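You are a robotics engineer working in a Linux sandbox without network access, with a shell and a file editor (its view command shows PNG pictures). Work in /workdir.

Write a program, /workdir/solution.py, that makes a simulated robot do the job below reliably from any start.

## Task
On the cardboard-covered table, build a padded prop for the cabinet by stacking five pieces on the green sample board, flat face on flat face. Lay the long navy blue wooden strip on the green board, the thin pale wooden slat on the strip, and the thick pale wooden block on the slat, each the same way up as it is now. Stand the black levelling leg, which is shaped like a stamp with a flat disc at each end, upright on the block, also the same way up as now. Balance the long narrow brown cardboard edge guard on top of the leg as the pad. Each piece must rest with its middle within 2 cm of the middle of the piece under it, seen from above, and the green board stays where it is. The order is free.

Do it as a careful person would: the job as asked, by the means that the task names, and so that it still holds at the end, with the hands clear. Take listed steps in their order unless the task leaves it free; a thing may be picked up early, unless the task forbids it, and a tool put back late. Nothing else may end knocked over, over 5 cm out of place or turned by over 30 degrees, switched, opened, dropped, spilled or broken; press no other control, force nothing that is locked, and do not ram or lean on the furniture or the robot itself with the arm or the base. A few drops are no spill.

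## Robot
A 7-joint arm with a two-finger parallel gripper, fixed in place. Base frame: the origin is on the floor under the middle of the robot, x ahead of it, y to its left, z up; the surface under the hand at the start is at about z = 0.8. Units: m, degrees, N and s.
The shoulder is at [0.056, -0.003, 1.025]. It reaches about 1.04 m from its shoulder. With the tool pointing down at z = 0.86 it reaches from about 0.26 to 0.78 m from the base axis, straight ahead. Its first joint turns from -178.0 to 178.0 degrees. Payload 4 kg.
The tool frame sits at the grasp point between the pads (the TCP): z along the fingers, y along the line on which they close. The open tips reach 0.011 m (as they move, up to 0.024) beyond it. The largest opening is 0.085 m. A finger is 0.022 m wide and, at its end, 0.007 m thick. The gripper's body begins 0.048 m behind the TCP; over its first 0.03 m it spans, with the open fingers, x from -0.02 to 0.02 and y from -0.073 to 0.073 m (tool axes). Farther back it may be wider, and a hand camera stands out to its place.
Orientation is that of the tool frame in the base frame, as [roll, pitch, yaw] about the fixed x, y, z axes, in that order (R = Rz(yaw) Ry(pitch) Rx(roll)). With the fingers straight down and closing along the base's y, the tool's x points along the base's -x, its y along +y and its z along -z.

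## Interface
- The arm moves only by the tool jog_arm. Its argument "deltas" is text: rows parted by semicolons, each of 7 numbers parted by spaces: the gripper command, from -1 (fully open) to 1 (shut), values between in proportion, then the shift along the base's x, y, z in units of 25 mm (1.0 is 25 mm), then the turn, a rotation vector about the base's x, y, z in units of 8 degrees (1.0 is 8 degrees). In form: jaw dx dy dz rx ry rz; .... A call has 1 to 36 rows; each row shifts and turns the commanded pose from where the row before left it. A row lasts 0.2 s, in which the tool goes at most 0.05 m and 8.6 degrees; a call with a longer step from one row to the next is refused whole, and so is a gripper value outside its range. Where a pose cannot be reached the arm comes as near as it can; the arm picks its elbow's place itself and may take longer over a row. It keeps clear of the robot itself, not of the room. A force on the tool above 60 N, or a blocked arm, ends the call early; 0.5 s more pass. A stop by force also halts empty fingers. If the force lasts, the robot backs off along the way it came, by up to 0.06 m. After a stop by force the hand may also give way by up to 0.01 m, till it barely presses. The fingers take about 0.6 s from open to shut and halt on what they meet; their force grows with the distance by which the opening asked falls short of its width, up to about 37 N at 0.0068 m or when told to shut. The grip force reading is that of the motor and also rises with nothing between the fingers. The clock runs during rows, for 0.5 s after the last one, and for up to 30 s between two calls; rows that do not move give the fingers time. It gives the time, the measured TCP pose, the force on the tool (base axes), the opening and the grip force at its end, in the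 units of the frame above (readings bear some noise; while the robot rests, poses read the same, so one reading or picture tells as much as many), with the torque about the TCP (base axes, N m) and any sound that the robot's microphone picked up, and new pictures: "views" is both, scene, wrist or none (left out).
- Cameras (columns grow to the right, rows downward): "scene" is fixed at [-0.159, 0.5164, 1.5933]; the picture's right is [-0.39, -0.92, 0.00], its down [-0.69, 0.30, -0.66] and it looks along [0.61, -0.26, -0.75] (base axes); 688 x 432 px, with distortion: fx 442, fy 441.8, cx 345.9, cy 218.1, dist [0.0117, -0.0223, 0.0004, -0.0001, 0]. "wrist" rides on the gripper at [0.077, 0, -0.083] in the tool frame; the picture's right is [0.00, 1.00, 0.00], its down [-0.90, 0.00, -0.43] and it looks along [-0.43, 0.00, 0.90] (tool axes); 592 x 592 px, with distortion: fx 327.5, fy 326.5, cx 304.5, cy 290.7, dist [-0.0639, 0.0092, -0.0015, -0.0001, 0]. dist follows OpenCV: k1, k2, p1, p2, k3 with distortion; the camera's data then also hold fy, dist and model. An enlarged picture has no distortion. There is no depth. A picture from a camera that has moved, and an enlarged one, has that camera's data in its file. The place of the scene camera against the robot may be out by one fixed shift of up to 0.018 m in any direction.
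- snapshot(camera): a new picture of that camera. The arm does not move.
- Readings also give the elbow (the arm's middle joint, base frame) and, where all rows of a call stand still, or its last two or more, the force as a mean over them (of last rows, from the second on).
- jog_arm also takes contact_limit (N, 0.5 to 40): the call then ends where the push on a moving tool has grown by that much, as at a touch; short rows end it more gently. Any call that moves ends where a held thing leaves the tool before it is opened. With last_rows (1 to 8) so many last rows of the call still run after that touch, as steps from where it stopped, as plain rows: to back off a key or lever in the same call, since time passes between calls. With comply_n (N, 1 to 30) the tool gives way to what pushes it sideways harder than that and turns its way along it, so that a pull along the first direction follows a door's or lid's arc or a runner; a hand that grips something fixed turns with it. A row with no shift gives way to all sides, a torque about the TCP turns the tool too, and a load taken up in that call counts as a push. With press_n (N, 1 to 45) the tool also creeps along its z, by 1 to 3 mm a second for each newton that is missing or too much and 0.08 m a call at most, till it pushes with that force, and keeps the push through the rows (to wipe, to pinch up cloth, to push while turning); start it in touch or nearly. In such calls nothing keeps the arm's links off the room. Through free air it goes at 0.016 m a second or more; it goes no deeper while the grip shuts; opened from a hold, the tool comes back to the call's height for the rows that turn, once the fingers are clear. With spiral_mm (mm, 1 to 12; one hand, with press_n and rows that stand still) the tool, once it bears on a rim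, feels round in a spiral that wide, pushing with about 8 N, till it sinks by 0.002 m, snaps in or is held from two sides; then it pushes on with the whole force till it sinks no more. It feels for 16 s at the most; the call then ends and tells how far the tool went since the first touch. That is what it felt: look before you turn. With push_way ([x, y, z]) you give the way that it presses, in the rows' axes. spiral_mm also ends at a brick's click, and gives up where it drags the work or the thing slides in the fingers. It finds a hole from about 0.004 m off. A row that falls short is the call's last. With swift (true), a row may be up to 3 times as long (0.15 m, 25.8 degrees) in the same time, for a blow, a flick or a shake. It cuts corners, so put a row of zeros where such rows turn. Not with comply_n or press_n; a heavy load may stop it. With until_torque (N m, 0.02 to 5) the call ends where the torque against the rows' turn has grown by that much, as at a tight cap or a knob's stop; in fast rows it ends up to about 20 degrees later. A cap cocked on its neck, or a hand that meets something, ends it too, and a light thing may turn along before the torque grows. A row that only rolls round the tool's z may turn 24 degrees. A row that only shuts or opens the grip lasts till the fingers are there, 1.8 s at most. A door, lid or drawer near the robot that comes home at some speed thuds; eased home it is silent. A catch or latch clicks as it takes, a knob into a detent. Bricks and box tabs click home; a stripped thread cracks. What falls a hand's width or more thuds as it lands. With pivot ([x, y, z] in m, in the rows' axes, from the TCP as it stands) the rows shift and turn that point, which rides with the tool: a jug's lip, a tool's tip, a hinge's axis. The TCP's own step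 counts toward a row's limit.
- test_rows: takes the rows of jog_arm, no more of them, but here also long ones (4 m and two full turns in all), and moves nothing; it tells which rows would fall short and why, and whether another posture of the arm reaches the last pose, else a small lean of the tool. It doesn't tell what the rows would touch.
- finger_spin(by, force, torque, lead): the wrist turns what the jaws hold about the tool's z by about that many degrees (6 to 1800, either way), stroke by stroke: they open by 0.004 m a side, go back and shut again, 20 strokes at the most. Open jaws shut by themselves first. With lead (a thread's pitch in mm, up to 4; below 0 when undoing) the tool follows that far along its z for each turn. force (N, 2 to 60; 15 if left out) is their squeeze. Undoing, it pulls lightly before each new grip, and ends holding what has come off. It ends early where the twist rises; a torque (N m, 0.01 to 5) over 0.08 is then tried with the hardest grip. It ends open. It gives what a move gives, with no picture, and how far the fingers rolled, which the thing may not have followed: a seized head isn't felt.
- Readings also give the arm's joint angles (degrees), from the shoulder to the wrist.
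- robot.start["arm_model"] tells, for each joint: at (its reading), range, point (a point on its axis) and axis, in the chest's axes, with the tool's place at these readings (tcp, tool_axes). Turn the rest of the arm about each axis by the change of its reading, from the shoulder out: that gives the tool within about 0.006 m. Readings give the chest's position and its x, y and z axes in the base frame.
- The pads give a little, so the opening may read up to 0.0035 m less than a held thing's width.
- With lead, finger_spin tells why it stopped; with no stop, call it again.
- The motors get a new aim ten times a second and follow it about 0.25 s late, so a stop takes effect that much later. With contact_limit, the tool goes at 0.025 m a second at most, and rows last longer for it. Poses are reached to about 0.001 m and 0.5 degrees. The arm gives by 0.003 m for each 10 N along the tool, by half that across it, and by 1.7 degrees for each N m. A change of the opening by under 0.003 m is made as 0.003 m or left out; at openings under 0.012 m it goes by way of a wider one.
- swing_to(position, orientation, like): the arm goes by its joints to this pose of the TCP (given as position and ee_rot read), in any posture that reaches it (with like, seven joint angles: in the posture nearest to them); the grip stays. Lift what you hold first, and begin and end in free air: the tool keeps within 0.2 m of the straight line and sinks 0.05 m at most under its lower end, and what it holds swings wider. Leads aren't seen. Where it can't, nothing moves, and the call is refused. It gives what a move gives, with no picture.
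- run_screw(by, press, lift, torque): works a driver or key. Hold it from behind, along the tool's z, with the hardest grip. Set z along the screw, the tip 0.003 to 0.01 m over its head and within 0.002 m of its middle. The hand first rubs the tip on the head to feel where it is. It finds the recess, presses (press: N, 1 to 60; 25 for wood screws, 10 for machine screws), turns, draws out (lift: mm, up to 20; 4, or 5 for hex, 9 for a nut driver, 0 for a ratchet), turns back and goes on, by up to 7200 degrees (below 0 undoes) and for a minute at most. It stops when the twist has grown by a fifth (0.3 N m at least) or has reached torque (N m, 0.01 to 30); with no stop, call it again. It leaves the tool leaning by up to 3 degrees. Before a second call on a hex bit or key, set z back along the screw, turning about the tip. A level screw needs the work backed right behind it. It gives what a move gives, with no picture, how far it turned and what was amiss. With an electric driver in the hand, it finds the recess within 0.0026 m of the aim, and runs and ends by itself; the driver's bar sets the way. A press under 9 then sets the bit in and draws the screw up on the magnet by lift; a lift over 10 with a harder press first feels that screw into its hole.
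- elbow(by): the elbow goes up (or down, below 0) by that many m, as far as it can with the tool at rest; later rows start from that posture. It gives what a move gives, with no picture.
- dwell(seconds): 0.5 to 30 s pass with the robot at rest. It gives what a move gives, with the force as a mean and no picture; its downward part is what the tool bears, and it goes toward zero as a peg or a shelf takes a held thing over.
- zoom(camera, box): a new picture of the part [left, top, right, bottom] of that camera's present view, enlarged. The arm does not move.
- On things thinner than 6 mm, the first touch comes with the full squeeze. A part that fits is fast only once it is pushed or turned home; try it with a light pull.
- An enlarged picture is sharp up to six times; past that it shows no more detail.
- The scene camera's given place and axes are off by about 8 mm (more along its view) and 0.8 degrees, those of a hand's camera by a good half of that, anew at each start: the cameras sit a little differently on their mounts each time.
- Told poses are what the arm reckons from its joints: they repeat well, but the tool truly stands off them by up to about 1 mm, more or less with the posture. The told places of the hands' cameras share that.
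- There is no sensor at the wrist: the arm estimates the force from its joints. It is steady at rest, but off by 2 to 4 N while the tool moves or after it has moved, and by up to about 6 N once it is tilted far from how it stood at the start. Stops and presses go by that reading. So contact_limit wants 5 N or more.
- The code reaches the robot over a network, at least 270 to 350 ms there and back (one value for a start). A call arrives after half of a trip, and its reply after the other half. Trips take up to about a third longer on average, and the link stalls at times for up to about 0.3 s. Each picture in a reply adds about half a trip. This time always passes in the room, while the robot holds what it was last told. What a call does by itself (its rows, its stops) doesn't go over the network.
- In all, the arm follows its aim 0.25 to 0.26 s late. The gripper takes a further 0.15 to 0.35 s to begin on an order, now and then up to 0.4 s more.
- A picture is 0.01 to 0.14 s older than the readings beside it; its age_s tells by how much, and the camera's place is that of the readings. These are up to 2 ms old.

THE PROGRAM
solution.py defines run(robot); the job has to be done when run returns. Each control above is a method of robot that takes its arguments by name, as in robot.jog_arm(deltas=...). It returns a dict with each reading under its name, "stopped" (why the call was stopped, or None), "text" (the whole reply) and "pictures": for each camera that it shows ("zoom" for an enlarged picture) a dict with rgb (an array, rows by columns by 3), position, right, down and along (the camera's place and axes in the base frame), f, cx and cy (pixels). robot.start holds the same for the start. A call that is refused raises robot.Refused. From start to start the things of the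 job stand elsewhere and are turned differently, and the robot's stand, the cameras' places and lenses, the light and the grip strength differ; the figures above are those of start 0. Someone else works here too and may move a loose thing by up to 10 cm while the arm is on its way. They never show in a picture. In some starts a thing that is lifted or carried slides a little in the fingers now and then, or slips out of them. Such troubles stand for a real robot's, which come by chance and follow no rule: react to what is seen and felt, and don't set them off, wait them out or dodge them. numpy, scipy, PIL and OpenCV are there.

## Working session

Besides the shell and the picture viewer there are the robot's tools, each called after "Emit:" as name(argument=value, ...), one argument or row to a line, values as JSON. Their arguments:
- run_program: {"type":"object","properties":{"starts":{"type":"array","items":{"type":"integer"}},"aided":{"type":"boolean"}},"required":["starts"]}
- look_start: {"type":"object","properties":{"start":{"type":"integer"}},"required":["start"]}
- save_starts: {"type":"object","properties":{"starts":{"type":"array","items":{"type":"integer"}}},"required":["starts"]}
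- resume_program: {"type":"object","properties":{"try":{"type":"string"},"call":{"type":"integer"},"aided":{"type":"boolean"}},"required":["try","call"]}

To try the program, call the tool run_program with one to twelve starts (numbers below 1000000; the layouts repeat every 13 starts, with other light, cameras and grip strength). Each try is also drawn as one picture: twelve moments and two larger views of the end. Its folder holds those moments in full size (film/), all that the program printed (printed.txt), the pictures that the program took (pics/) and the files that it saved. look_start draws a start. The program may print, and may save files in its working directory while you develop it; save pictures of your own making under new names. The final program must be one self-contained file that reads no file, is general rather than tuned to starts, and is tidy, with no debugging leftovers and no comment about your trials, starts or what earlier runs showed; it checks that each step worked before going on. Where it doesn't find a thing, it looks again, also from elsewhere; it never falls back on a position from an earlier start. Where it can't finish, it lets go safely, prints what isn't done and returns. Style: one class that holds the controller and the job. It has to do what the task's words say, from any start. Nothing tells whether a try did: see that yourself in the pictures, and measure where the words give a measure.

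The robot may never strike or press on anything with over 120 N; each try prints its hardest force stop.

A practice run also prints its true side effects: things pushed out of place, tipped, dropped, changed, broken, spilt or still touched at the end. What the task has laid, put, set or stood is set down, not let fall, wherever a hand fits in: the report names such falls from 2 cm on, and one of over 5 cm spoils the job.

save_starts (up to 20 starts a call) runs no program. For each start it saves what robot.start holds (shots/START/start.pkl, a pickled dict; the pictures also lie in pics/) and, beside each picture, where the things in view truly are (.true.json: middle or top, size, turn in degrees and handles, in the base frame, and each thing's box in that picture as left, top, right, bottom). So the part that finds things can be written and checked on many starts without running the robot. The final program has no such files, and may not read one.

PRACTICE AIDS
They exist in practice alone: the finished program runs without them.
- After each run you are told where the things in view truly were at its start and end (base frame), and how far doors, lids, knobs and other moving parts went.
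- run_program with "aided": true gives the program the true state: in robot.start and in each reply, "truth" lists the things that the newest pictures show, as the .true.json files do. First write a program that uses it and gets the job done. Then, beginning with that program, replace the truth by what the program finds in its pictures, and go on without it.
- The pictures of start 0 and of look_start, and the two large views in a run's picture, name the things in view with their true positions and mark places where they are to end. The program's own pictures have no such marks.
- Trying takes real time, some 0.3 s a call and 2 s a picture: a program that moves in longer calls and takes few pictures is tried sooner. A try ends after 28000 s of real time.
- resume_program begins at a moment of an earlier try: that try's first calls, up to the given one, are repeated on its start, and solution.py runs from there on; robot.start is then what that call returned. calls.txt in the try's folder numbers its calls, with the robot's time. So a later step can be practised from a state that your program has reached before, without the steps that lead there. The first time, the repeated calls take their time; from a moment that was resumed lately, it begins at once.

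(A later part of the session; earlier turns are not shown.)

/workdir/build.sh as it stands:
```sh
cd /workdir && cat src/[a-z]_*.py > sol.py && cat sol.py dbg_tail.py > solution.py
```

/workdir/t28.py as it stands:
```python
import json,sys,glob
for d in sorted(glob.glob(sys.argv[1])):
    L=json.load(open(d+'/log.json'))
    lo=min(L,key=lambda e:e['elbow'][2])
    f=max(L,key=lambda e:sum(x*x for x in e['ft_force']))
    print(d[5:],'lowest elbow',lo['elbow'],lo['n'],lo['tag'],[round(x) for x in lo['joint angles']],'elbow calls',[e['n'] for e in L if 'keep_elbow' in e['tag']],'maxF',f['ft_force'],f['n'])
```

Emit:
run_program(
  starts=[127,134,128,116],
  aided=true,
)

```text
start 127: the program ran to its end; ended at 314 s after 107 calls; force stops 0; side effects: none; picture: runs/026_start127/film.png
truly, at the start (base frame, m): filler offcut middle [0.604, 0.36, 0.809], turned -45.0 degrees; sage finish sample middle [0.387, 0.258, 0.806], turned 120.0 degrees; face frame rail middle [0.194, 0.527, 0.809], turned 45.0 degrees; corner block middle [0.498, 0.168, 0.83], turned -45.0 degrees; levelling leg middle [0.479, 0.646, 0.855], turned 158.0 degrees; cardboard edge guard middle [0.423, 0.497, 0.813], turned -77.0 degrees
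truly, at the end (base frame, m): filler offcut middle [0.387, 0.257, 0.821], turned 30.0 degrees; sage finish sample middle [0.387, 0.258, 0.806], turned 120.0 degrees; face frame rail middle [0.387, 0.256, 0.84], turned 120.0 degrees; corner block middle [0.387, 0.257, 0.88], turned 30.0 degrees; levelling leg middle [0.387, 0.256, 0.961], turned -127.0 degrees; cardboard edge guard middle [0.387, 0.257, 1.025], turned -75.0 degrees
truly, parts that move: impact driver trigger slides from 0 (shut) to 8 (open) mm: -0 at the start, -0 to -0 on the way, -0 at the end; impact driver direction switch slides from 0 (shut) to 8 (open) mm: 0 at the start, 0 to 0 on the way, 0 at the end; compact drill direction switch slides from 0 (shut) to 8 (open) mm: 0 at the start, 0 to 0 on the way, 0 at the end; near hanging rail screw slides from 0 (shut) to 8 (open) mm: 0 at the start, 0 to 0 on the way, 0 at the end; compact drill trigger slides from 0 (shut) to 8 (open) mm: -0 at the start, -0 to -0 on the way, -0 at the end
107 The prop is built.
calls 108 real 748 gaps [1, 1, 1, 1, 1]

start 134: the program ran to its end; ended at 318 s after 113 calls; force stops 0; side effects: none; picture: runs/026_start134/film.png
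truly, at the start (base frame, m): filler offcut middle [0.614, 0.272, 0.809], turned -45.0 degrees; sage finish sample middle [0.34, 0.213, 0.806], turned 128.0 degrees; face frame rail middle [0.194, 0.456, 0.809], turned 45.0 degrees; corner block middle [0.496, 0.261, 0.83], turned -45.0 degrees; levelling leg middle [0.587, 0.514, 0.855], turned 42.0 degrees; cardboard edge guard middle [0.399, 0.435, 0.813], turned -77.0 degrees; small hardware box middle [0.16, 0.653, 0.849], turned -63.0 degrees; small hardware box middle [0.33, 0.703, 0.847], turned -23.0 degrees
truly, at the end (base frame, m): filler offcut middle [0.34, 0.213, 0.821], turned 38.0 degrees; sage finish sample middle [0.34, 0.213, 0.806], turned 128.0 degrees; face frame rail middle [0.341, 0.213, 0.84], turned 128.0 degrees; corner block middle [0.342, 0.212, 0.88], turned -142.0 degrees; levelling leg middle [0.341, 0.212, 0.961], turned 124.0 degrees; cardboard edge guard middle [0.342, 0.213, 1.025], turned -83.0 degrees
truly, parts that move: impact driver trigger slides from 0 (shut) to 8 (open) mm: -0 at the start, -0 to -0 on the way, -0 at the end; impact driver direction switch slides from 0 (shut) to 8 (open) mm: 0 at the start, 0 to 0 on the way, 0 at the end; near hanging rail screw slides from 0 (shut) to 8 (open) mm: 0 at the start, 0 to 0 on the way, 0 at the end; compact drill direction switch slides from 0 (shut) to 8 (open) mm: 0 at the start, 0 to 0 on the way, 0 at the end
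113 The prop is built.
calls 114 real 748 gaps [1, 1, 2, 0, 0]

start 128: the program ran to its end; ended at 291 s after 113 calls; force stops 0; side effects: none; picture: runs/026_start128/film.png
truly, at the start (base frame, m): filler offcut middle [0.654, 0.301, 0.809], turned -45.0 degrees; sage finish sample middle [0.377, 0.269, 0.806], turned -10.0 degrees; face frame rail middle [0.23, 0.492, 0.809], turned 45.0 degrees; corner block middle [0.617, 0.214, 0.83], turned -45.0 degrees; levelling leg middle [0.555, 0.592, 0.855], turned 166.0 degrees; cardboard edge guard middle [0.473, 0.446, 0.813], turned -77.0 degrees; small hardware box middle [0.196, 0.688, 0.849], turned -63.0 degrees
truly, at the end (base frame, m): filler offcut middle [0.379, 0.269, 0.821], turned -100.0 degrees; sage finish sample middle [0.377, 0.269, 0.806], turned -10.0 degrees; face frame rail middle [0.379, 0.27, 0.84], turned -10.0 degrees; corner block middle [0.378, 0.271, 0.88], turned -100.0 degrees; levelling leg middle [0.378, 0.271, 0.961], turned -129.0 degrees; cardboard edge guard middle [0.378, 0.274, 1.025], turned -70.0 degrees
truly, parts that move: near hanging rail screw slides from 0 (shut) to 8 (open) mm: 0 at the start, 0 to 0 on the way, 0 at the end; compact drill direction switch slides from 0 (shut) to 8 (open) mm: 0 at the start, 0 to 0 on the way, 0 at the end
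9 park block
113 The prop is built.
calls 114 real 699 gaps [1, 0, 1, 1, 2]

start 116: the program ran to its end; ended at 250 s after 97 calls; force stops 0; side effects: none; picture: runs/026_start116/film.png
truly, at the start (base frame, m): filler offcut middle [0.563, 0.269, 0.809], turned -45.0 degrees; sage finish sample middle [0.304, 0.259, 0.806], turned 10.0 degrees; face frame rail middle [0.194, 0.456, 0.809], turned 45.0 degrees; corner block middle [0.457, 0.224, 0.83], turned -45.0 degrees; levelling leg middle [0.537, 0.555, 0.855], turned 162.0 degrees; cardboard edge guard middle [0.399, 0.435, 0.813], turned -77.0 degrees
truly, at the end (base frame, m): filler offcut middle [0.303, 0.259, 0.821], turned -80.0 degrees; sage finish sample middle [0.304, 0.259, 0.806], turned 10.0 degrees; face frame rail middle [0.304, 0.259, 0.84], turned 10.0 degrees; corner block middle [0.304, 0.259, 0.88], turned -80.0 degrees; levelling leg middle [0.304, 0.259, 0.961], turned -113.0 degrees; cardboard edge guard middle [0.303, 0.26, 1.025], turned -80.0 degrees
truly, parts that move: impact driver trigger slides from 0 (shut) to 8 (open) mm: -0 at the start, -0 to -0 on the way, -0 at the end; impact driver direction switch slides from 0 (shut) to 8 (open) mm: 0 at the start, 0 to 0 on the way, 0 at the end
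97 The prop is built.
calls 98 real 591 gaps [1, 0, 1, 0, 1]
```

```bash
cd /workdir && sh build.sh; python3 t28.py 'runs/026*'; awk '/PLAN leg/{p=1} /PLAN guard/{p=0} p' runs/026_start134/trace.txt | sed -e 's/, / /g' -e 's/  */ /g' | cut -c1-170 | tail -22
```

```text
026_start116 lowest elbow [0.4111, -0.202, 1.1399] 67 carry/move/glide [-28, 75, -98, 115, 68, 25, 5] elbow calls [68] maxF [-3.4, 0.9, 2.6] 48
026_start127 lowest elbow [0.3621, 0.197, 1.2421] 23 pick [34, 59, 2, 53, -2, 69, -78] elbow calls [78] maxF [1.6, 3.9, -1.6] 10
026_start128 lowest elbow [0.3911, 0.1651, 1.2259] 31 pick [27, 62, 2, 47, -2, 72, -71] elbow calls [] maxF [-3.2, -2.8, -0.8] 81
026_start134 lowest elbow [0.371, -0.2439, 1.1699] 83 carry/move/glide [-36, 71, -95, 114, 50, 22, 22] elbow calls [84] maxF [-1.5, 0.4, -3.3] 29
76 pick/approach/move/glide 221.5 [0.5431 0.4762 0.8972] [-179.5 -66.3 40.8] J [44 46 -4 117 -8 -49 5] F [0.7 -1.6 0.5] 0.0853 0.2 PIC
 fit1 leg m0.85/0.92 s22/23 at [0.5878 0.5149 0.855 ] tilt 0.2 moved [-0.3 -0.4 0.4] err [0.8 0.9 0. ] 0
77 pick/approach/move/glide 223.0 [0.5426 0.4748 0.898] [-179.4 -66.3 40.7] J [44 45 -4 117 -8 -49 5] F [0.4 -1.1 0.7] 0.0853 0.1 
78 pick 227.3 [0.584 0.5113 0.874] [-179.3 -65.9 40.6] J [44 51 -3 106 -7 -43 6] F [-0.3 -1.1 0.9] 0.0853 0.1 
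79 pick/set_opening 229.9 [0.5839 0.5112 0.8739] [179.8 -65.9 41.5] J [44 51 -3 106 -8 -43 6] F [-0.5 0.2 1.3] 0.0377 25.4 PIC
80 carry/move/glide 232.4 [0.5836 0.5109 1.0296] [179.8 -65.9 41.5] J [46 33 0 102 -12 -21 10] F [-0.4 -1.1 0.0] 0.0377 25.7 PIC
 held1 True leg m0.96/1.00 s11/11 at [0.5876 0.5141 1.0107] tilt 0.2 moved [-0. -0.3 -0. ] err [ 0.6 0.1 -0.3] 0
81 carry/move/glide 234.3 [0.5397 0.4569 1.0292] [-179.6 -65.9 56.0] J [11 32 -33 112 20 -23 3] F [-0.6 -1.9 -1.0] 0.0377 25.5 
82 carry/move/glide 236.0 [0.4959 0.4005 1.0295] [179.3 -66.1 72.0] J [-22 45 -66 116 49 -10 2] F [-1.2 -1.0 -0.1] 0.0377 25.3 
83 carry/move/glide 237.6 [0.4531 0.3451 1.0294] [179.4 -65.6 86.8] J [-36 71 -95 114 50 22 22] F [-0.8 -1.4 -1.9] 0.0377 25.7 
84 carry/move/glide/keep_elbow_up 242.9 [0.4529 0.3452 1.0291] [179.4 -65.6 86.8] J [-28 39 -56 114 -65 33 127] F [-1.2 -2.4 -2.2] 0.0377 25.7 
85 carry/move/glide 244.6 [0.4009 0.2799 1.0289] [179.9 -65.7 104.2] J [-33 40 -51 109 -44 57 122] F [-0.2 -1.5 -2.1] 0.0377 25.4 
86 carry/move/glide 246.3 [0.3448 0.2083 1.0294] [179.0 -65.9 124.4] J [-35 43 -50 103 -30 77 124] F [-0.8 -0.8 -1.5] 0.0377 25.9 
87 carry/move/glide 247.6 [0.3438 0.2079 1.0292] [179.0 -65.8 124.3] J [-36 43 -50 103 -30 77 124] F [-1.1 -0.9 -1.8] 0.0377 25.7 PIC
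 held1 True leg m0.95/1.00 s10/10 at [0.3418 0.2121 1.0099] tilt 0.2 moved [ 0.5 -0.2 -0.4] err [ 0.8 0.1 -0.1] 0
88 lower/move/glide 249.1 [0.3443 0.2079 1.0245] [-179.7 -65.4 123.6] J [-35 43 -50 103 -29 77 124] F [-1.0 -1.0 -2.1] 0.0377 25.9 
89 lower 255.5 [0.3441 0.208 0.9798] [179.2 -65.8 124.1] J [-33 48 -47 106 -28 71 129] F [-1.6 -1.9 -0.7] 0.0377 25.6 stopped in row 28: the force on the tool changed by 
90 let_go/set_opening 257.2 [0.3441 0.208 0.9798] [179.2 -65.8 124.1] J [-33 48 -47 106 -28 71 129] F [-1.7 -1.9 -1.7] 0.0452 0.1 
91 let_go 259.1 [0.3439 0.2083 0.9704] [179.2 -65.9 124.1] J [-33 49 -46 106 -27 70 129] F [-1.0 -2.2 -1.3] 0.0452 0.2 
92 let_go/set_opening 260.9 [0.3439 0.2082 0.9706] [179.2 -65.9 124.1] J [-33 48 -46 106 -27 70 129] F [-1.0 -2.1 -1.4] 0.0853 0.1 
93 move/glide 262.8 [0.3936 0.1313 1.0112] [179.2 -65.8 124.1] J [-38 48 -45 92 -23 87 126] F [-1.5 -1.5 -1.8] 0.0853 0.1 PIC
 fit1 leg m0.96/0.98 s21/21 at [0.3415 0.2128 0.9606] tilt 0.1 moved [-0.1 0.5 0.1] err [ 0.5 0.8 -0.4] 0
```

```bash
cd /workdir && sed -n 70,130p src/b_view.py; cat src/d_room.py; sh build.sh; cp sol.py solution.py; cp -r src src_v6; cp sol.py final_candidate_2.py; awk 'length>100' solution.py; grep -n -i "open(\|truth\|pickle\|debug\|start [0-9]" solution.py; wc solution.py; python3 -m pyflakes solution.py 2>&1 | head
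```

```text
def balance(view, tint):
    """Sets the view's colours against the table's brightness and tint."""
    raw = view.raw[::4, ::4][view.free[::4, ::4] > 0]
    light, burnt_out = raw[:, 0], raw[:, 0] > 5.5
    grey = light[burnt_out | (np.abs(raw[:, 1:] - tint).max(1) < 0.05) & (light > 4.2)]
    white = 5.0
    if len(grey) > 300:
        white = np.percentile(grey[grey > np.percentile(grey, 90) - 0.7], 60)
    view.colour = view.raw - np.array([white, *tint], np.float32)


def likeness(name, colour):
    """From 0 to 1: how much colours look like the piece."""
    piece = PIECES[name]
    off = (((colour - piece.colour) / piece.spread) ** 2).sum(-1)
    return (1 / (1 + (off / 1.5) ** 3)).astype(np.float32)


def calibrate(views, level):
    """Error of the camera's mount, and the table's height, from marks seen twice."""
    sift, matcher = cv2.SIFT_create(1500, contrastThreshold=0.02), cv2.BFMatcher()
    marks, pairs = [], []
    for i, view in enumerate(views):
        keys, looks = sift.detectAndCompute(cv2.cvtColor(view.rgb, cv2.COLOR_RGB2GRAY),
                                            view.free.astype(np.uint8))
        if len(keys) < 10:
            continue
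        rays = rays_of(view, [key.pt for key in keys])
        spots = on_level(view.told[:3, 3], rays @ view.told[:3, :3].T, level)
        for j, rays_j, looks_j, spots_j in marks:
            near = (np.linalg.norm(spots[:, None] - spots_j, axis=2) < 0.04).astype(np.uint8)
            for m in matcher.knnMatch(looks, looks_j, 2, mask=near):
                if len(m) == 2 and m[0].distance < min(250, 0.7 * m[1].distance):
                    pairs.append((i, j, rays[m[0].queryIdx], rays_j[m[0].trainIdx]))
        marks.append((i, rays, looks, spots))
    if len(pairs) < 60:
        return None
    first, second, rays_first, rays_second = map(np.array, zip(*pairs))
    told = np.array([view.told for view in views])

    def misfit(x):
        cameras = told @ pose(rotation(x[3:6]), x[:3])
        a, b = (on_level(cameras[i, :3, 3], np.einsum("nij,nj->ni", cameras[i, :3, :3], rays), x[6])
                for i, rays in ((first, rays_first), (second, rays_second)))
        return np.r_[(a - b).ravel(), 0.1 * x[:3], 0.05 * x[3:6]]

    x = np.r_[np.zeros(6), level]
    for scale in (0.006, 0.002, 0.001):
        x = least_squares(misfit, x, loss="cauchy", f_scale=scale, x_scale=0.01).x
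    return pose(rotation(x[3:6]), x[:3]), x[6]


def on_level(origin, rays, level):
    """Where rays meet a level plane, as x and y."""
    return origin[..., :2] + rays[..., :2] * ((level - origin[..., 2:]) / rays[..., 2:])


# ---------------------------------------------------------------- the room

def map_room(views, level, pieces):
    """Distance from the other things on the table, and from marks and steps in its cover.

    A cell is empty if some view sees flat cardboard, tape or floor through it. What is
    left counts where it rises from the table, with a little room for overhanging flaps.
    """
    cell, shape = 0.01, (140, 140, 32)
    places = np.vstack([to_outer(frame, PIECES[name].points) for name, frame in pieces.items()])
    origin = np.r_[places.mean(0)[:2] - 0.7, level + cell]
    cells = np.moveaxis(np.indices(shape), 0, -1) * cell + origin
    empty, filled, marked = (np.zeros(shape, bool) for _ in range(3))
    for view in views:
        light, red, blue = cv2.split(view.colour)
        cardboard = (light > -0.65) & (np.abs(red - 0.01) < 0.07) & (np.abs(blue + 0.02) < 0.085)
        tape = (light > -0.95) & (red < -0.3) & (blue > 0.2)
        floor = (light > -0.4) & (blue > -0.12)
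        patches, _ = ndimage.label(ndimage.binary_opening(cardboard | tape | floor))
        flat = (patches > 0) & (np.bincount(patches.ravel()) > 800)[patches]
        known = view.free.copy()
        for name, frame in pieces.items():
            known *= 1 - covered(view, PIECES[name].parts, frame, 3)
        pixels = project(view, cells.reshape(shape[0], -1, 3))
        for verdict, mask in ((empty, flat), (filled, ~flat),
                              (marked, ndimage.binary_dilation(~flat, iterations=2))):
            verdict |= (sample(known * mask, pixels) > 0.9).reshape(shape)
    rising = np.logical_and.accumulate(~empty, axis=2) & filled[:, :, :1]
    rising &= rising[:, :, 1:2] & (np.linalg.norm(cells[..., :2], axis=-1) > 0.33)
    rising = ndimage.binary_opening(rising, np.ones((2, 2, 1)))
    flaps = ndimage.binary_dilation(rising & rising[:, :, 4:5], np.ones((3, 3, 1)))
    solid = rising | (flaps & filled & ~empty)
    return SimpleNamespace(
        origin=origin, cell=cell, distance=(ndimage.distance_transform_edt(~solid) - 0.5) * cell,
        plain=ndimage.distance_transform_edt(~marked[:, :, 0]) * cell)


def room_distance(room, points):
    cells = (points - room.origin) / room.cell
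    above = np.maximum(cells[:, 2] - room.distance.shape[2] + 1, 0) * room.cell
    return ndimage.map_coordinates(room.distance, cells.T, order=1, mode="nearest") + above

 1513  8652 74092 solution.py
python3.13: No module named pyflakes
```

Emit:
run_program(
  starts=[208,209,210,211,212,213,214,215,216,217,218,219],
)

```text
start 208: the program ran to its end; ended at 300 s after 100 calls; force stops 0; side effects: none; picture: runs/027_start208/film.png
truly, at the start (base frame, m): filler offcut middle [0.561, 0.241, 0.809], turned -45.0 degrees; sage finish sample middle [0.397, 0.166, 0.806], turned 38.0 degrees; face frame rail middle [0.194, 0.456, 0.809], turned 45.0 degrees; corner block middle [0.537, 0.113, 0.83], turned -45.0 degrees; levelling leg middle [0.593, 0.54, 0.855], turned -126.0 degrees; cardboard edge guard middle [0.399, 0.435, 0.813], turned -77.0 degrees
truly, at the end (base frame, m): filler offcut middle [0.398, 0.166, 0.821], turned -53.0 degrees; sage finish sample middle [0.397, 0.166, 0.806], turned 38.0 degrees; face frame rail middle [0.398, 0.168, 0.84], turned 38.0 degrees; corner block middle [0.399, 0.169, 0.88], turned -53.0 degrees; levelling leg middle [0.4, 0.169, 0.961], turned -60.0 degrees; cardboard edge guard middle [0.399, 0.169, 1.025], turned -83.0 degrees
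truly, parts that move: impact driver trigger slides from 0 (shut) to 8 (open) mm: -0 at the start, -0 to -0 on the way, -0 at the end; impact driver direction switch slides from 0 (shut) to 8 (open) mm: 0 at the start, 0 to 0 on the way, 0 at the end; near hanging rail screw slides from 0 (shut) to 8 (open) mm: 0 at the start, 0 to 0 on the way, 0 at the end; compact drill direction switch slides from 0 (shut) to 8 (open) mm: 0 at the start, 0 to 0 on the way, 0 at the end; compact drill trigger slides from 0 (shut) to 8 (open) mm: -0 at the start, -0 to -0 on the way, -0 at the end
The prop is built.

start 209: the program ran to its end; ended at 255 s after 96 calls; force stops 0; side effects: none; picture: runs/027_start209/film.png
truly, at the start (base frame, m): filler offcut middle [0.63, 0.299, 0.809], turned -45.0 degrees; sage finish sample middle [0.344, 0.287, 0.806], turned -154.0 degrees; face frame rail middle [0.23, 0.492, 0.809], turned 45.0 degrees; corner block middle [0.57, 0.181, 0.83], turned -45.0 degrees; levelling leg middle [0.53, 0.666, 0.855], turned -33.0 degrees; cardboard edge guard middle [0.435, 0.47, 0.813], turned -77.0 degrees; small hardware box middle [0.196, 0.688, 0.849], turned -63.0 degrees
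truly, at the end (base frame, m): filler offcut middle [0.344, 0.289, 0.821], turned -63.0 degrees; sage finish sample middle [0.344, 0.287, 0.806], turned -154.0 degrees; face frame rail middle [0.343, 0.289, 0.84], turned 27.0 degrees; corner block middle [0.343, 0.288, 0.88], turned -63.0 degrees; levelling leg middle [0.343, 0.29, 0.961], turned 22.0 degrees; cardboard edge guard middle [0.342, 0.291, 1.025], turned -79.0 degrees
truly, parts that move: near hanging rail screw slides from 0 (shut) to 8 (open) mm: 0 at the start, 0 to 0 on the way, 0 at the end
The prop is built.

start 210: the program ran to its end; ended at 375 s after 133 calls; force stops 0; side effects: none; picture: runs/027_start210/film.png
truly, at the start (base frame, m): filler offcut middle [0.633, 0.258, 0.809], turned -45.0 degrees; sage finish sample middle [0.472, 0.086, 0.806], turned -38.0 degrees; face frame rail middle [0.23, 0.421, 0.809], turned 45.0 degrees; corner block middle [0.613, 0.155, 0.83], turned -45.0 degrees; levelling leg middle [0.604, 0.499, 0.855], turned 137.0 degrees; cardboard edge guard middle [0.435, 0.4, 0.813], turned -77.0 degrees; small hardware box middle [0.196, 0.618, 0.849], turned -63.0 degrees; small hardware box middle [0.365, 0.668, 0.847], turned -23.0 degrees
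truly, at the end (base frame, m): filler offcut middle [0.474, 0.085, 0.821], turned -128.0 degrees; sage finish sample middle [0.472, 0.086, 0.806], turned -38.0 degrees; face frame rail middle [0.475, 0.085, 0.84], turned -38.0 degrees; corner block middle [0.475, 0.085, 0.88], turned -128.0 degrees; levelling leg middle [0.475, 0.086, 0.961], turned 68.0 degrees; cardboard edge guard middle [0.476, 0.087, 1.025], turned -83.0 degrees
truly, parts that move: near hanging rail screw slides from 0 (shut) to 8 (open) mm: 0 at the start, 0 to 0 on the way, 0 at the end; impact driver trigger slides from 0 (shut) to 8 (open) mm: -0 at the start, -0 to -0 on the way, -0 at the end; impact driver direction switch slides from 0 (shut) to 8 (open) mm: 0 at the start, 0 to 0 on the way, 0 at the end; compact drill direction switch slides from 0 (shut) to 8 (open) mm: 0 at the start, 0 to 0 on the way, 0 at the end; compact drill trigger slides from 0 (shut) to 8 (open) mm: -0 at the start, -0 to -0 on the way, -0 at the end
Looking again: the guard is not where it was.
The prop is built.

start 211: the program ran to its end; ended at 358 s after 122 calls; force stops 0; side effects: none; picture: runs/027_start211/film.png
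truly, at the start (base frame, m): filler offcut middle [0.574, 0.362, 0.809], turned -45.0 degrees; sage finish sample middle [0.436, 0.254, 0.806], turned 127.0 degrees; face frame rail middle [0.194, 0.527, 0.809], turned 45.0 degrees; corner block middle [0.537, 0.184, 0.83], turned -45.0 degrees; levelling leg middle [0.496, 0.662, 0.855], turned 155.0 degrees; cardboard edge guard middle [0.399, 0.506, 0.813], turned -77.0 degrees; small hardware box middle [0.16, 0.724, 0.849], turned -63.0 degrees
truly, at the end (base frame, m): filler offcut middle [0.437, 0.255, 0.821], turned 37.0 degrees; sage finish sample middle [0.436, 0.254, 0.806], turned 127.0 degrees; face frame rail middle [0.437, 0.255, 0.84], turned 126.0 degrees; corner block middle [0.437, 0.255, 0.88], turned -143.0 degrees; levelling leg middle [0.438, 0.254, 0.961], turned -154.0 degrees; cardboard edge guard middle [0.438, 0.256, 1.025], turned -84.0 degrees
truly, parts that move: impact driver trigger slides from 0 (shut) to 8 (open) mm: -0 at the start, -0 to -0 on the way, -0 at the end; impact driver direction switch slides from 0 (shut) to 8 (open) mm: 0 at the start, 0 to 0 on the way, 0 at the end; compact drill direction switch slides from 0 (shut) to 8 (open) mm: 0 at the start, 0 to 0 on the way, 0 at the end; near hanging rail screw slides from 0 (shut) to 8 (open) mm: 0 at the start, 0 to 0 on the way, 0 at the end; compact drill trigger slides from 0 (shut) to 8 (open) mm: -0 at the start, -0 to -0 on the way, -0 at the end
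The prop is built.

start 212: the program ran to its end; ended at 274 s after 102 calls; force stops 0; side effects: none; picture: runs/027_start212/film.png
truly, at the start (base frame, m): filler offcut middle [0.614, 0.272, 0.809], turned -45.0 degrees; sage finish sample middle [0.34, 0.213, 0.806], turned 128.0 degrees; face frame rail middle [0.194, 0.456, 0.809], turned 45.0 degrees; corner block middle [0.496, 0.261, 0.83], turned -45.0 degrees; levelling leg middle [0.587, 0.514, 0.855], turned 42.0 degrees; cardboard edge guard middle [0.399, 0.435, 0.813], turned -77.0 degrees
truly, at the end (base frame, m): filler offcut middle [0.341, 0.213, 0.821], turned 38.0 degrees; sage finish sample middle [0.34, 0.213, 0.806], turned 128.0 degrees; face frame rail middle [0.342, 0.212, 0.84], turned 128.0 degrees; corner block middle [0.344, 0.213, 0.88], turned -142.0 degrees; levelling leg middle [0.344, 0.213, 0.961], turned 109.0 degrees; cardboard edge guard middle [0.342, 0.214, 1.025], turned -81.0 degrees
truly, parts that move: near hanging rail screw slides from 0 (shut) to 8 (open) mm: 0 at the start, 0 to 0 on the way, 0 at the end; impact driver trigger slides from 0 (shut) to 8 (open) mm: -0 at the start, -0 to -0 on the way, -0 at the end; impact driver direction switch slides from 0 (shut) to 8 (open) mm: 0 at the start, 0 to 0 on the way, 0 at the end; compact drill direction switch slides from 0 (shut) to 8 (open) mm: 0 at the start, 0 to 0 on the way, 0 at the end
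The prop is built.

start 213: the program ran to its end; ended at 393 s after 138 calls; force stops 0; side effects: none; picture: runs/027_start213/film.png
truly, at the start (base frame, m): filler offcut middle [0.629, 0.335, 0.809], turned -45.0 degrees; sage finish sample middle [0.326, 0.302, 0.806], turned 25.0 degrees; face frame rail middle [0.23, 0.492, 0.809], turned 45.0 degrees; corner block middle [0.527, 0.123, 0.83], turned -45.0 degrees; levelling leg middle [0.593, 0.574, 0.855], turned 151.0 degrees; cardboard edge guard middle [0.435, 0.47, 0.813], turned -77.0 degrees; impact driver middle [0.746, 0.08, 0.832], turned 125.0 degrees
truly, at the end (base frame, m): filler offcut middle [0.327, 0.301, 0.821], turned -65.0 degrees; sage finish sample middle [0.326, 0.302, 0.806], turned 25.0 degrees; face frame rail middle [0.328, 0.3, 0.84], turned 25.0 degrees; corner block middle [0.328, 0.3, 0.88], turned -65.0 degrees; levelling leg middle [0.329, 0.299, 0.961], turned -74.0 degrees; cardboard edge guard middle [0.328, 0.301, 1.025], turned -80.0 degrees
truly, parts that move: impact driver trigger slides from 0 (shut) to 8 (open) mm: -0 at the start, -0 to -0 on the way, -0 at the end; impact driver direction switch slides from 0 (shut) to 8 (open) mm: 0 at the start, 0 to 0 on the way, 0 at the end; near hanging rail screw slides from 0 (shut) to 8 (open) mm: 0 at the start, 0 to 0 on the way, 0 at the end
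Looking again: the leg slipped out of the fingers.
The prop is built.

start 214: the program ran to its end; ended at 338 s after 128 calls; force stops 0; side effects: none; picture: runs/027_start214/film.png
truly, at the start (base frame, m): filler offcut middle [0.76, 0.053, 0.809], turned -45.0 degrees; sage finish sample middle [0.571, -0.074, 0.806], turned -60.0 degrees; face frame rail middle [0.336, 0.244, 0.809], turned 45.0 degrees; corner block middle [0.7, -0.004, 0.83], turned -45.0 degrees; levelling leg middle [0.618, 0.4, 0.855], turned 179.0 degrees; cardboard edge guard middle [0.541, 0.223, 0.813], turned -77.0 degrees; small hardware box middle [0.302, 0.441, 0.849], turned -63.0 degrees; small hardware box middle [0.471, 0.491, 0.847], turned -23.0 degrees
truly, at the end (base frame, m): filler offcut middle [0.571, -0.075, 0.821], turned 30.0 degrees; sage finish sample middle [0.571, -0.074, 0.806], turned -60.0 degrees; face frame rail middle [0.571, -0.075, 0.84], turned 120.0 degrees; corner block middle [0.572, -0.075, 0.88], turned 30.0 degrees; levelling leg middle [0.574, -0.076, 0.961], turned 162.0 degrees; cardboard edge guard middle [0.576, -0.076, 1.025], turned -74.0 degrees
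truly, parts that move: near hanging rail screw slides from 0 (shut) to 8 (open) mm: 0 at the start, 0 to 0 on the way, 0 at the end; impact driver trigger slides from 0 (shut) to 8 (open) mm: -0 at the start, -0 to -0 on the way, -0 at the end; impact driver direction switch slides from 0 (shut) to 8 (open) mm: 0 at the start, 0 to 0 on the way, 0 at the end; compact drill direction switch slides from 0 (shut) to 8 (open) mm: 0 at the start, 0 to 0 on the way, 0 at the end; compact drill trigger slides from 0 (shut) to 8 (open) mm: -0 at the start, -0 to -0 on the way, -0 at the end
Looking again: the guard is not where it was.
The prop is built.

start 215: the program ran to its end; ended at 302 s after 104 calls; force stops 0; side effects: none; picture: runs/027_start215/film.png
truly, at the start (base frame, m): filler offcut middle [0.588, 0.276, 0.809], turned -45.0 degrees; sage finish sample middle [0.312, 0.292, 0.806], turned 132.0 degrees; face frame rail middle [0.194, 0.456, 0.809], turned 45.0 degrees; corner block middle [0.538, 0.172, 0.83], turned -45.0 degrees; levelling leg middle [0.511, 0.593, 0.855], turned -19.0 degrees; cardboard edge guard middle [0.399, 0.435, 0.813], turned -77.0 degrees; compact drill direction switch middle [0.492, -0.252, 0.951], slid to 0.0 (shut 0.0, open 0.008); compact drill middle [0.463, -0.287, 0.93], turned -135.0 degrees; impact driver trigger middle [0.714, 0.022, 0.832], slid to -0.0 (shut 0.0, open 0.008); impact driver direction switch middle [0.719, -0.004, 0.835], slid to 0.0 (shut 0.0, open 0.008); compact drill trigger middle [0.478, -0.271, 0.94], slid to -0.0 (shut 0.0, open 0.008); impact driver middle [0.711, 0.045, 0.832], turned 125.0 degrees
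truly, at the end (base frame, m): filler offcut middle [0.312, 0.293, 0.821], turned -93.0 degrees; sage finish sample middle [0.312, 0.292, 0.806], turned 132.0 degrees; face frame rail middle [0.312, 0.293, 0.84], turned -3.0 degrees; corner block middle [0.311, 0.294, 0.88], turned -93.0 degrees; levelling leg middle [0.31, 0.294, 0.961], turned 38.0 degrees; cardboard edge guard middle [0.31, 0.293, 1.025], turned -78.0 degrees
truly, parts that move: compact drill direction switch slides from 0 (shut) to 8 (open) mm: 0 at the start, 0 to 0 on the way, 0 at the end; impact driver trigger slides from 0 (shut) to 8 (open) mm: -0 at the start, -0 to -0 on the way, -0 at the end; impact driver direction switch slides from 0 (shut) to 8 (open) mm: 0 at the start, 0 to 0 on the way, 0 at the end; compact drill trigger slides from 0 (shut) to 8 (open) mm: -0 at the start, -0 to -0 on the way, -0 at the end; near hanging rail screw slides from 0 (shut) to 8 (open) mm: 0 at the start, 0 to 0 on the way, 0 at the end
The prop is built.

start 216: the program ran to its end; ended at 344 s after 121 calls; force stops 0; side effects: none; picture: runs/027_start216/film.png
truly, at the start (base frame, m): filler offcut middle [0.619, 0.336, 0.809], turned -45.0 degrees; sage finish sample middle [0.327, 0.296, 0.806], turned -47.0 degrees; face frame rail middle [0.194, 0.527, 0.809], turned 45.0 degrees; corner block middle [0.453, 0.173, 0.83], turned -45.0 degrees; levelling leg middle [0.586, 0.603, 0.855], turned 167.0 degrees; cardboard edge guard middle [0.399, 0.506, 0.813], turned -77.0 degrees; impact driver trigger middle [0.714, 0.092, 0.832], slid to -0.0 (shut 0.0, open 0.008)
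truly, at the end (base frame, m): filler offcut middle [0.327, 0.295, 0.821], turned 43.0 degrees; sage finish sample middle [0.327, 0.296, 0.806], turned -47.0 degrees; face frame rail middle [0.328, 0.294, 0.84], turned 133.0 degrees; corner block middle [0.328, 0.294, 0.88], turned -137.0 degrees; levelling leg middle [0.328, 0.293, 0.961], turned -119.0 degrees; cardboard edge guard middle [0.326, 0.295, 1.025], turned -78.0 degrees
truly, parts that move: impact driver trigger slides from 0 (shut) to 8 (open) mm: -0 at the start, -0 to -0 on the way, -0 at the end; compact drill direction switch slides from 0 (shut) to 8 (open) mm: 0 at the start, 0 to 0 on the way, 0 at the end; compact drill trigger slides from 0 (shut) to 8 (open) mm: -0 at the start, -0 to -0 on the way, -0 at the end; impact driver direction switch slides from 0 (shut) to 8 (open) mm: 0 at the start, 0 to 0 on the way, 0 at the end; near hanging rail screw slides from 0 (shut) to 8 (open) mm: 0 at the start, 0 to 0 on the way, 0 at the end
Looking again: the block slipped out of the fingers.
The prop is built.

start 217: the program ran to its end; ended at 287 s after 104 calls; force stops 0; side effects: none; picture: runs/027_start217/film.png
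truly, at the start (base frame, m): filler offcut middle [0.619, 0.265, 0.809], turned -45.0 degrees; sage finish sample middle [0.359, 0.209, 0.806], turned 96.0 degrees; face frame rail middle [0.194, 0.456, 0.809], turned 45.0 degrees; corner block middle [0.486, 0.135, 0.83], turned -45.0 degrees; levelling leg middle [0.48, 0.616, 0.855], turned -164.0 degrees; cardboard edge guard middle [0.418, 0.393, 0.813], turned -77.0 degrees; small hardware box middle [0.16, 0.653, 0.849], turned -63.0 degrees
truly, at the end (base frame, m): filler offcut middle [0.36, 0.21, 0.821], turned -84.0 degrees; sage finish sample middle [0.359, 0.209, 0.806], turned 96.0 degrees; face frame rail middle [0.36, 0.209, 0.84], turned 6.0 degrees; corner block middle [0.36, 0.209, 0.88], turned -84.0 degrees; levelling leg middle [0.359, 0.211, 0.961], turned -146.0 degrees; cardboard edge guard middle [0.36, 0.211, 1.025], turned -70.0 degrees
truly, parts that move: near hanging rail screw slides from 0 (shut) to 8 (open) mm: 0 at the start, 0 to 0 on the way, 0 at the end; impact driver trigger slides from 0 (shut) to 8 (open) mm: -0 at the start, -0 to -0 on the way, -0 at the end; impact driver direction switch slides from 0 (shut) to 8 (open) mm: 0 at the start, 0 to 0 on the way, 0 at the end; compact drill direction switch slides from 0 (shut) to 8 (open) mm: 0 at the start, 0 to 0 on the way, 0 at the end
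The prop is built.

start 218: the program ran to its end; ended at 429 s after 153 calls; force stops 0; side effects: none; picture: runs/027_start218/film.png
truly, at the start (base frame, m): filler offcut middle [0.605, 0.36, 0.809], turned -45.0 degrees; sage finish sample middle [0.387, 0.257, 0.806], turned 120.0 degrees; face frame rail middle [0.194, 0.527, 0.809], turned 45.0 degrees; corner block middle [0.498, 0.168, 0.83], turned -45.0 degrees; levelling leg middle [0.479, 0.646, 0.855], turned 158.0 degrees; cardboard edge guard middle [0.424, 0.497, 0.813], turned -77.0 degrees; compact drill direction switch middle [0.492, -0.181, 0.951], slid to 0.0 (shut 0.0, open 0.008); compact drill middle [0.462, -0.216, 0.93], turned -135.0 degrees; compact drill trigger middle [0.478, -0.201, 0.94], slid to -0.0 (shut 0.0, open 0.008); battery pack middle [0.495, -0.184, 0.822], turned -135.0 degrees; impact driver direction switch middle [0.719, 0.066, 0.835], slid to 0.0 (shut 0.0, open 0.008); impact driver trigger middle [0.714, 0.092, 0.832], slid to -0.0 (shut 0.0, open 0.008); impact driver middle [0.711, 0.115, 0.832], turned 125.0 degrees
truly, at the end (base frame, m): filler offcut middle [0.388, 0.258, 0.821], turned 30.0 degrees; sage finish sample middle [0.388, 0.257, 0.806], turned 120.0 degrees; face frame rail middle [0.39, 0.254, 0.84], turned 121.0 degrees; corner block middle [0.388, 0.259, 0.88], turned 30.0 degrees; levelling leg middle [0.388, 0.261, 0.961], turned -121.0 degrees; cardboard edge guard middle [0.387, 0.26, 1.025], turned -75.0 degrees
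truly, parts that move: compact drill direction switch slides from 0 (shut) to 8 (open) mm: 0 at the start, 0 to 0 on the way, 0 at the end; compact drill trigger slides from 0 (shut) to 8 (open) mm: -0 at the start, -0 to -0 on the way, -0 at the end; impact driver direction switch slides from 0 (shut) to 8 (open) mm: 0 at the start, 0 to 0 on the way, 0 at the end; impact driver trigger slides from 0 (shut) to 8 (open) mm: -0 at the start, -0 to -0 on the way, -0 at the end; near hanging rail screw slides from 0 (shut) to 8 (open) mm: 0 at the start, 0 to 0 on the way, 0 at the end
Looking again: the leg is not where it was.
Looking again: the block is not where it was.
Looking again: the block is not where it was.
The prop is built.

start 219: the program ran to its end; ended at 380 s after 134 calls; force stops 0; side effects: none; picture: runs/027_start219/film.png
truly, at the start (base frame, m): filler offcut middle [0.654, 0.301, 0.809], turned -45.0 degrees; sage finish sample middle [0.377, 0.269, 0.806], turned -10.0 degrees; face frame rail middle [0.23, 0.492, 0.809], turned 45.0 degrees; corner block middle [0.617, 0.214, 0.83], turned -45.0 degrees; levelling leg middle [0.555, 0.592, 0.855], turned 166.0 degrees; cardboard edge guard middle [0.473, 0.446, 0.813], turned -77.0 degrees
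truly, at the end (base frame, m): filler offcut middle [0.381, 0.27, 0.821], turned -100.0 degrees; sage finish sample middle [0.377, 0.269, 0.806], turned -10.0 degrees; face frame rail middle [0.381, 0.269, 0.84], turned -10.0 degrees; corner block middle [0.381, 0.269, 0.88], turned -100.0 degrees; levelling leg middle [0.38, 0.27, 0.961], turned -65.0 degrees; cardboard edge guard middle [0.38, 0.27, 1.025], turned -85.0 degrees
truly, parts that move: impact driver trigger slides from 0 (shut) to 8 (open) mm: -0 at the start, -0 to -0 on the way, -0 at the end; impact driver direction switch slides from 0 (shut) to 8 (open) mm: 0 at the start, 0 to 0 on the way, 0 at the end; compact drill direction switch slides from 0 (shut) to 8 (open) mm: 0 at the start, 0 to 0 on the way, 0 at the end; near hanging rail screw slides from 0 (shut) to 8 (open) mm: 0 at the start, 0 to 0 on the way, 0 at the end
Looking again: the leg slipped out of the fingers.
The prop is built.
```

View /workdir/runs/027_start218/film.png

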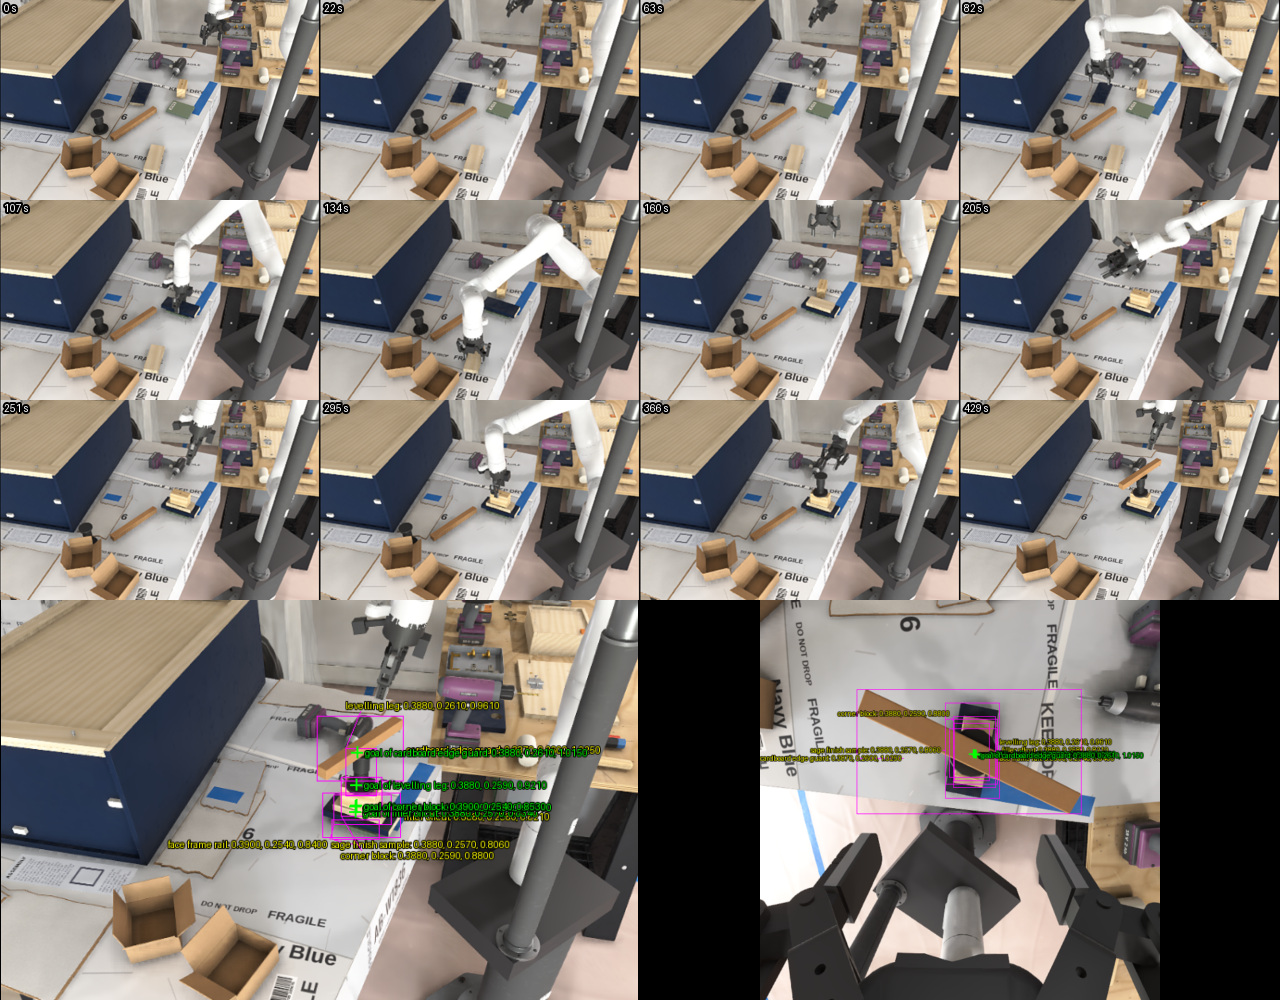

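```bash
cd /workdir && ls runs/027_start218; cut -c1-150 runs/027_start218/calls.txt | sed -n 58,135p
```

```text
calls.txt
film
film.png
pics
printed.txt
solution.py
58 176.5 s jog_arm
59 179.4 s jog_arm
60 181.7 s jog_arm
61 182.9 s jog_arm
62 184.4 s jog_arm
63 190.0 s jog_arm
64 191.7 s jog_arm
65 193.6 s jog_arm
66 198.0 s jog_arm
67 204.9 s swing_to
68 206.6 s jog_arm
69 209.7 s jog_arm
70 212.3 s jog_arm
71 215.0 s jog_arm
72 220.6 s swing_to
73 222.1 s jog_arm
74 225.9 s jog_arm
75 228.6 s jog_arm
76 236.8 s swing_to
77 238.5 s jog_arm
78 240.6 s jog_arm
79 241.9 s jog_arm
80 243.3 s jog_arm
81 245.8 s jog_arm
82 247.5 s jog_arm
83 248.8 s jog_arm
84 250.9 s swing_to
85 252.3 s jog_arm
86 255.6 s jog_arm
87 258.1 s jog_arm
88 260.6 s swing_to
89 262.3 s jog_arm
90 264.4 s jog_arm
91 265.6 s jog_arm
92 267.1 s jog_arm
93 270.0 s jog_arm
94 271.7 s jog_arm
95 272.9 s jog_arm
96 275.0 s swing_to
97 276.5 s jog_arm
98 279.8 s jog_arm
99 282.2 s jog_arm
100 284.8 s swing_to
101 286.4 s jog_arm
102 288.5 s jog_arm
103 289.8 s jog_arm
104 291.3 s jog_arm
105 293.0 s jog_arm
106 294.5 s jog_arm
107 297.8 s jog_arm
108 300.0 s jog_arm
109 301.7 s jog_arm
110 303.5 s jog_arm
111 304.7 s jog_arm
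112 306.2 s jog_arm
113 311.8 s jog_arm
114 313.4 s jog_arm
115 315.3 s jog_arm
116 320.9 s jog_arm
117 327.8 s swing_to
118 329.5 s jog_arm
119 332.8 s jog_arm
120 334.5 s jog_arm
121 336.0 s jog_arm
122 340.1 s jog_arm
123 342.2 s jog_arm
124 344.7 s jog_arm
125 347.0 s jog_arm
126 349.7 s jog_arm
127 351.3 s jog_arm
128 352.8 s jog_arm
129 358.6 s jog_arm
130 360.2 s jog_arm
131 362.1 s jog_arm
132 363.8 s jog_arm
133 365.7 s jog_arm
134 368.2 s jog_arm
135 381.0 s swing_to
```

```bash
cd /workdir && ls runs/027_start218/pics | grep -c wrist.png; python3 - <<'EOF'
import cv2,glob,numpy as np,json
fs=sorted(glob.glob('runs/027_start218/pics/*_wrist.png'))
T=[]
for f in fs[34:54]:
    im=cv2.resize(cv2.imread(f),(360,360),interpolation=cv2.INTER_AREA); cv2.putText(im,f.split('/')[-1][:3],(4,18),0,.6,(255,0,255),2); T.append(im)
cv2.imwrite('v/m.png',np.vstack([np.hstack(T[i:i+5]) for i in range(0,20,5)]))
EOF
```

```text
71
```

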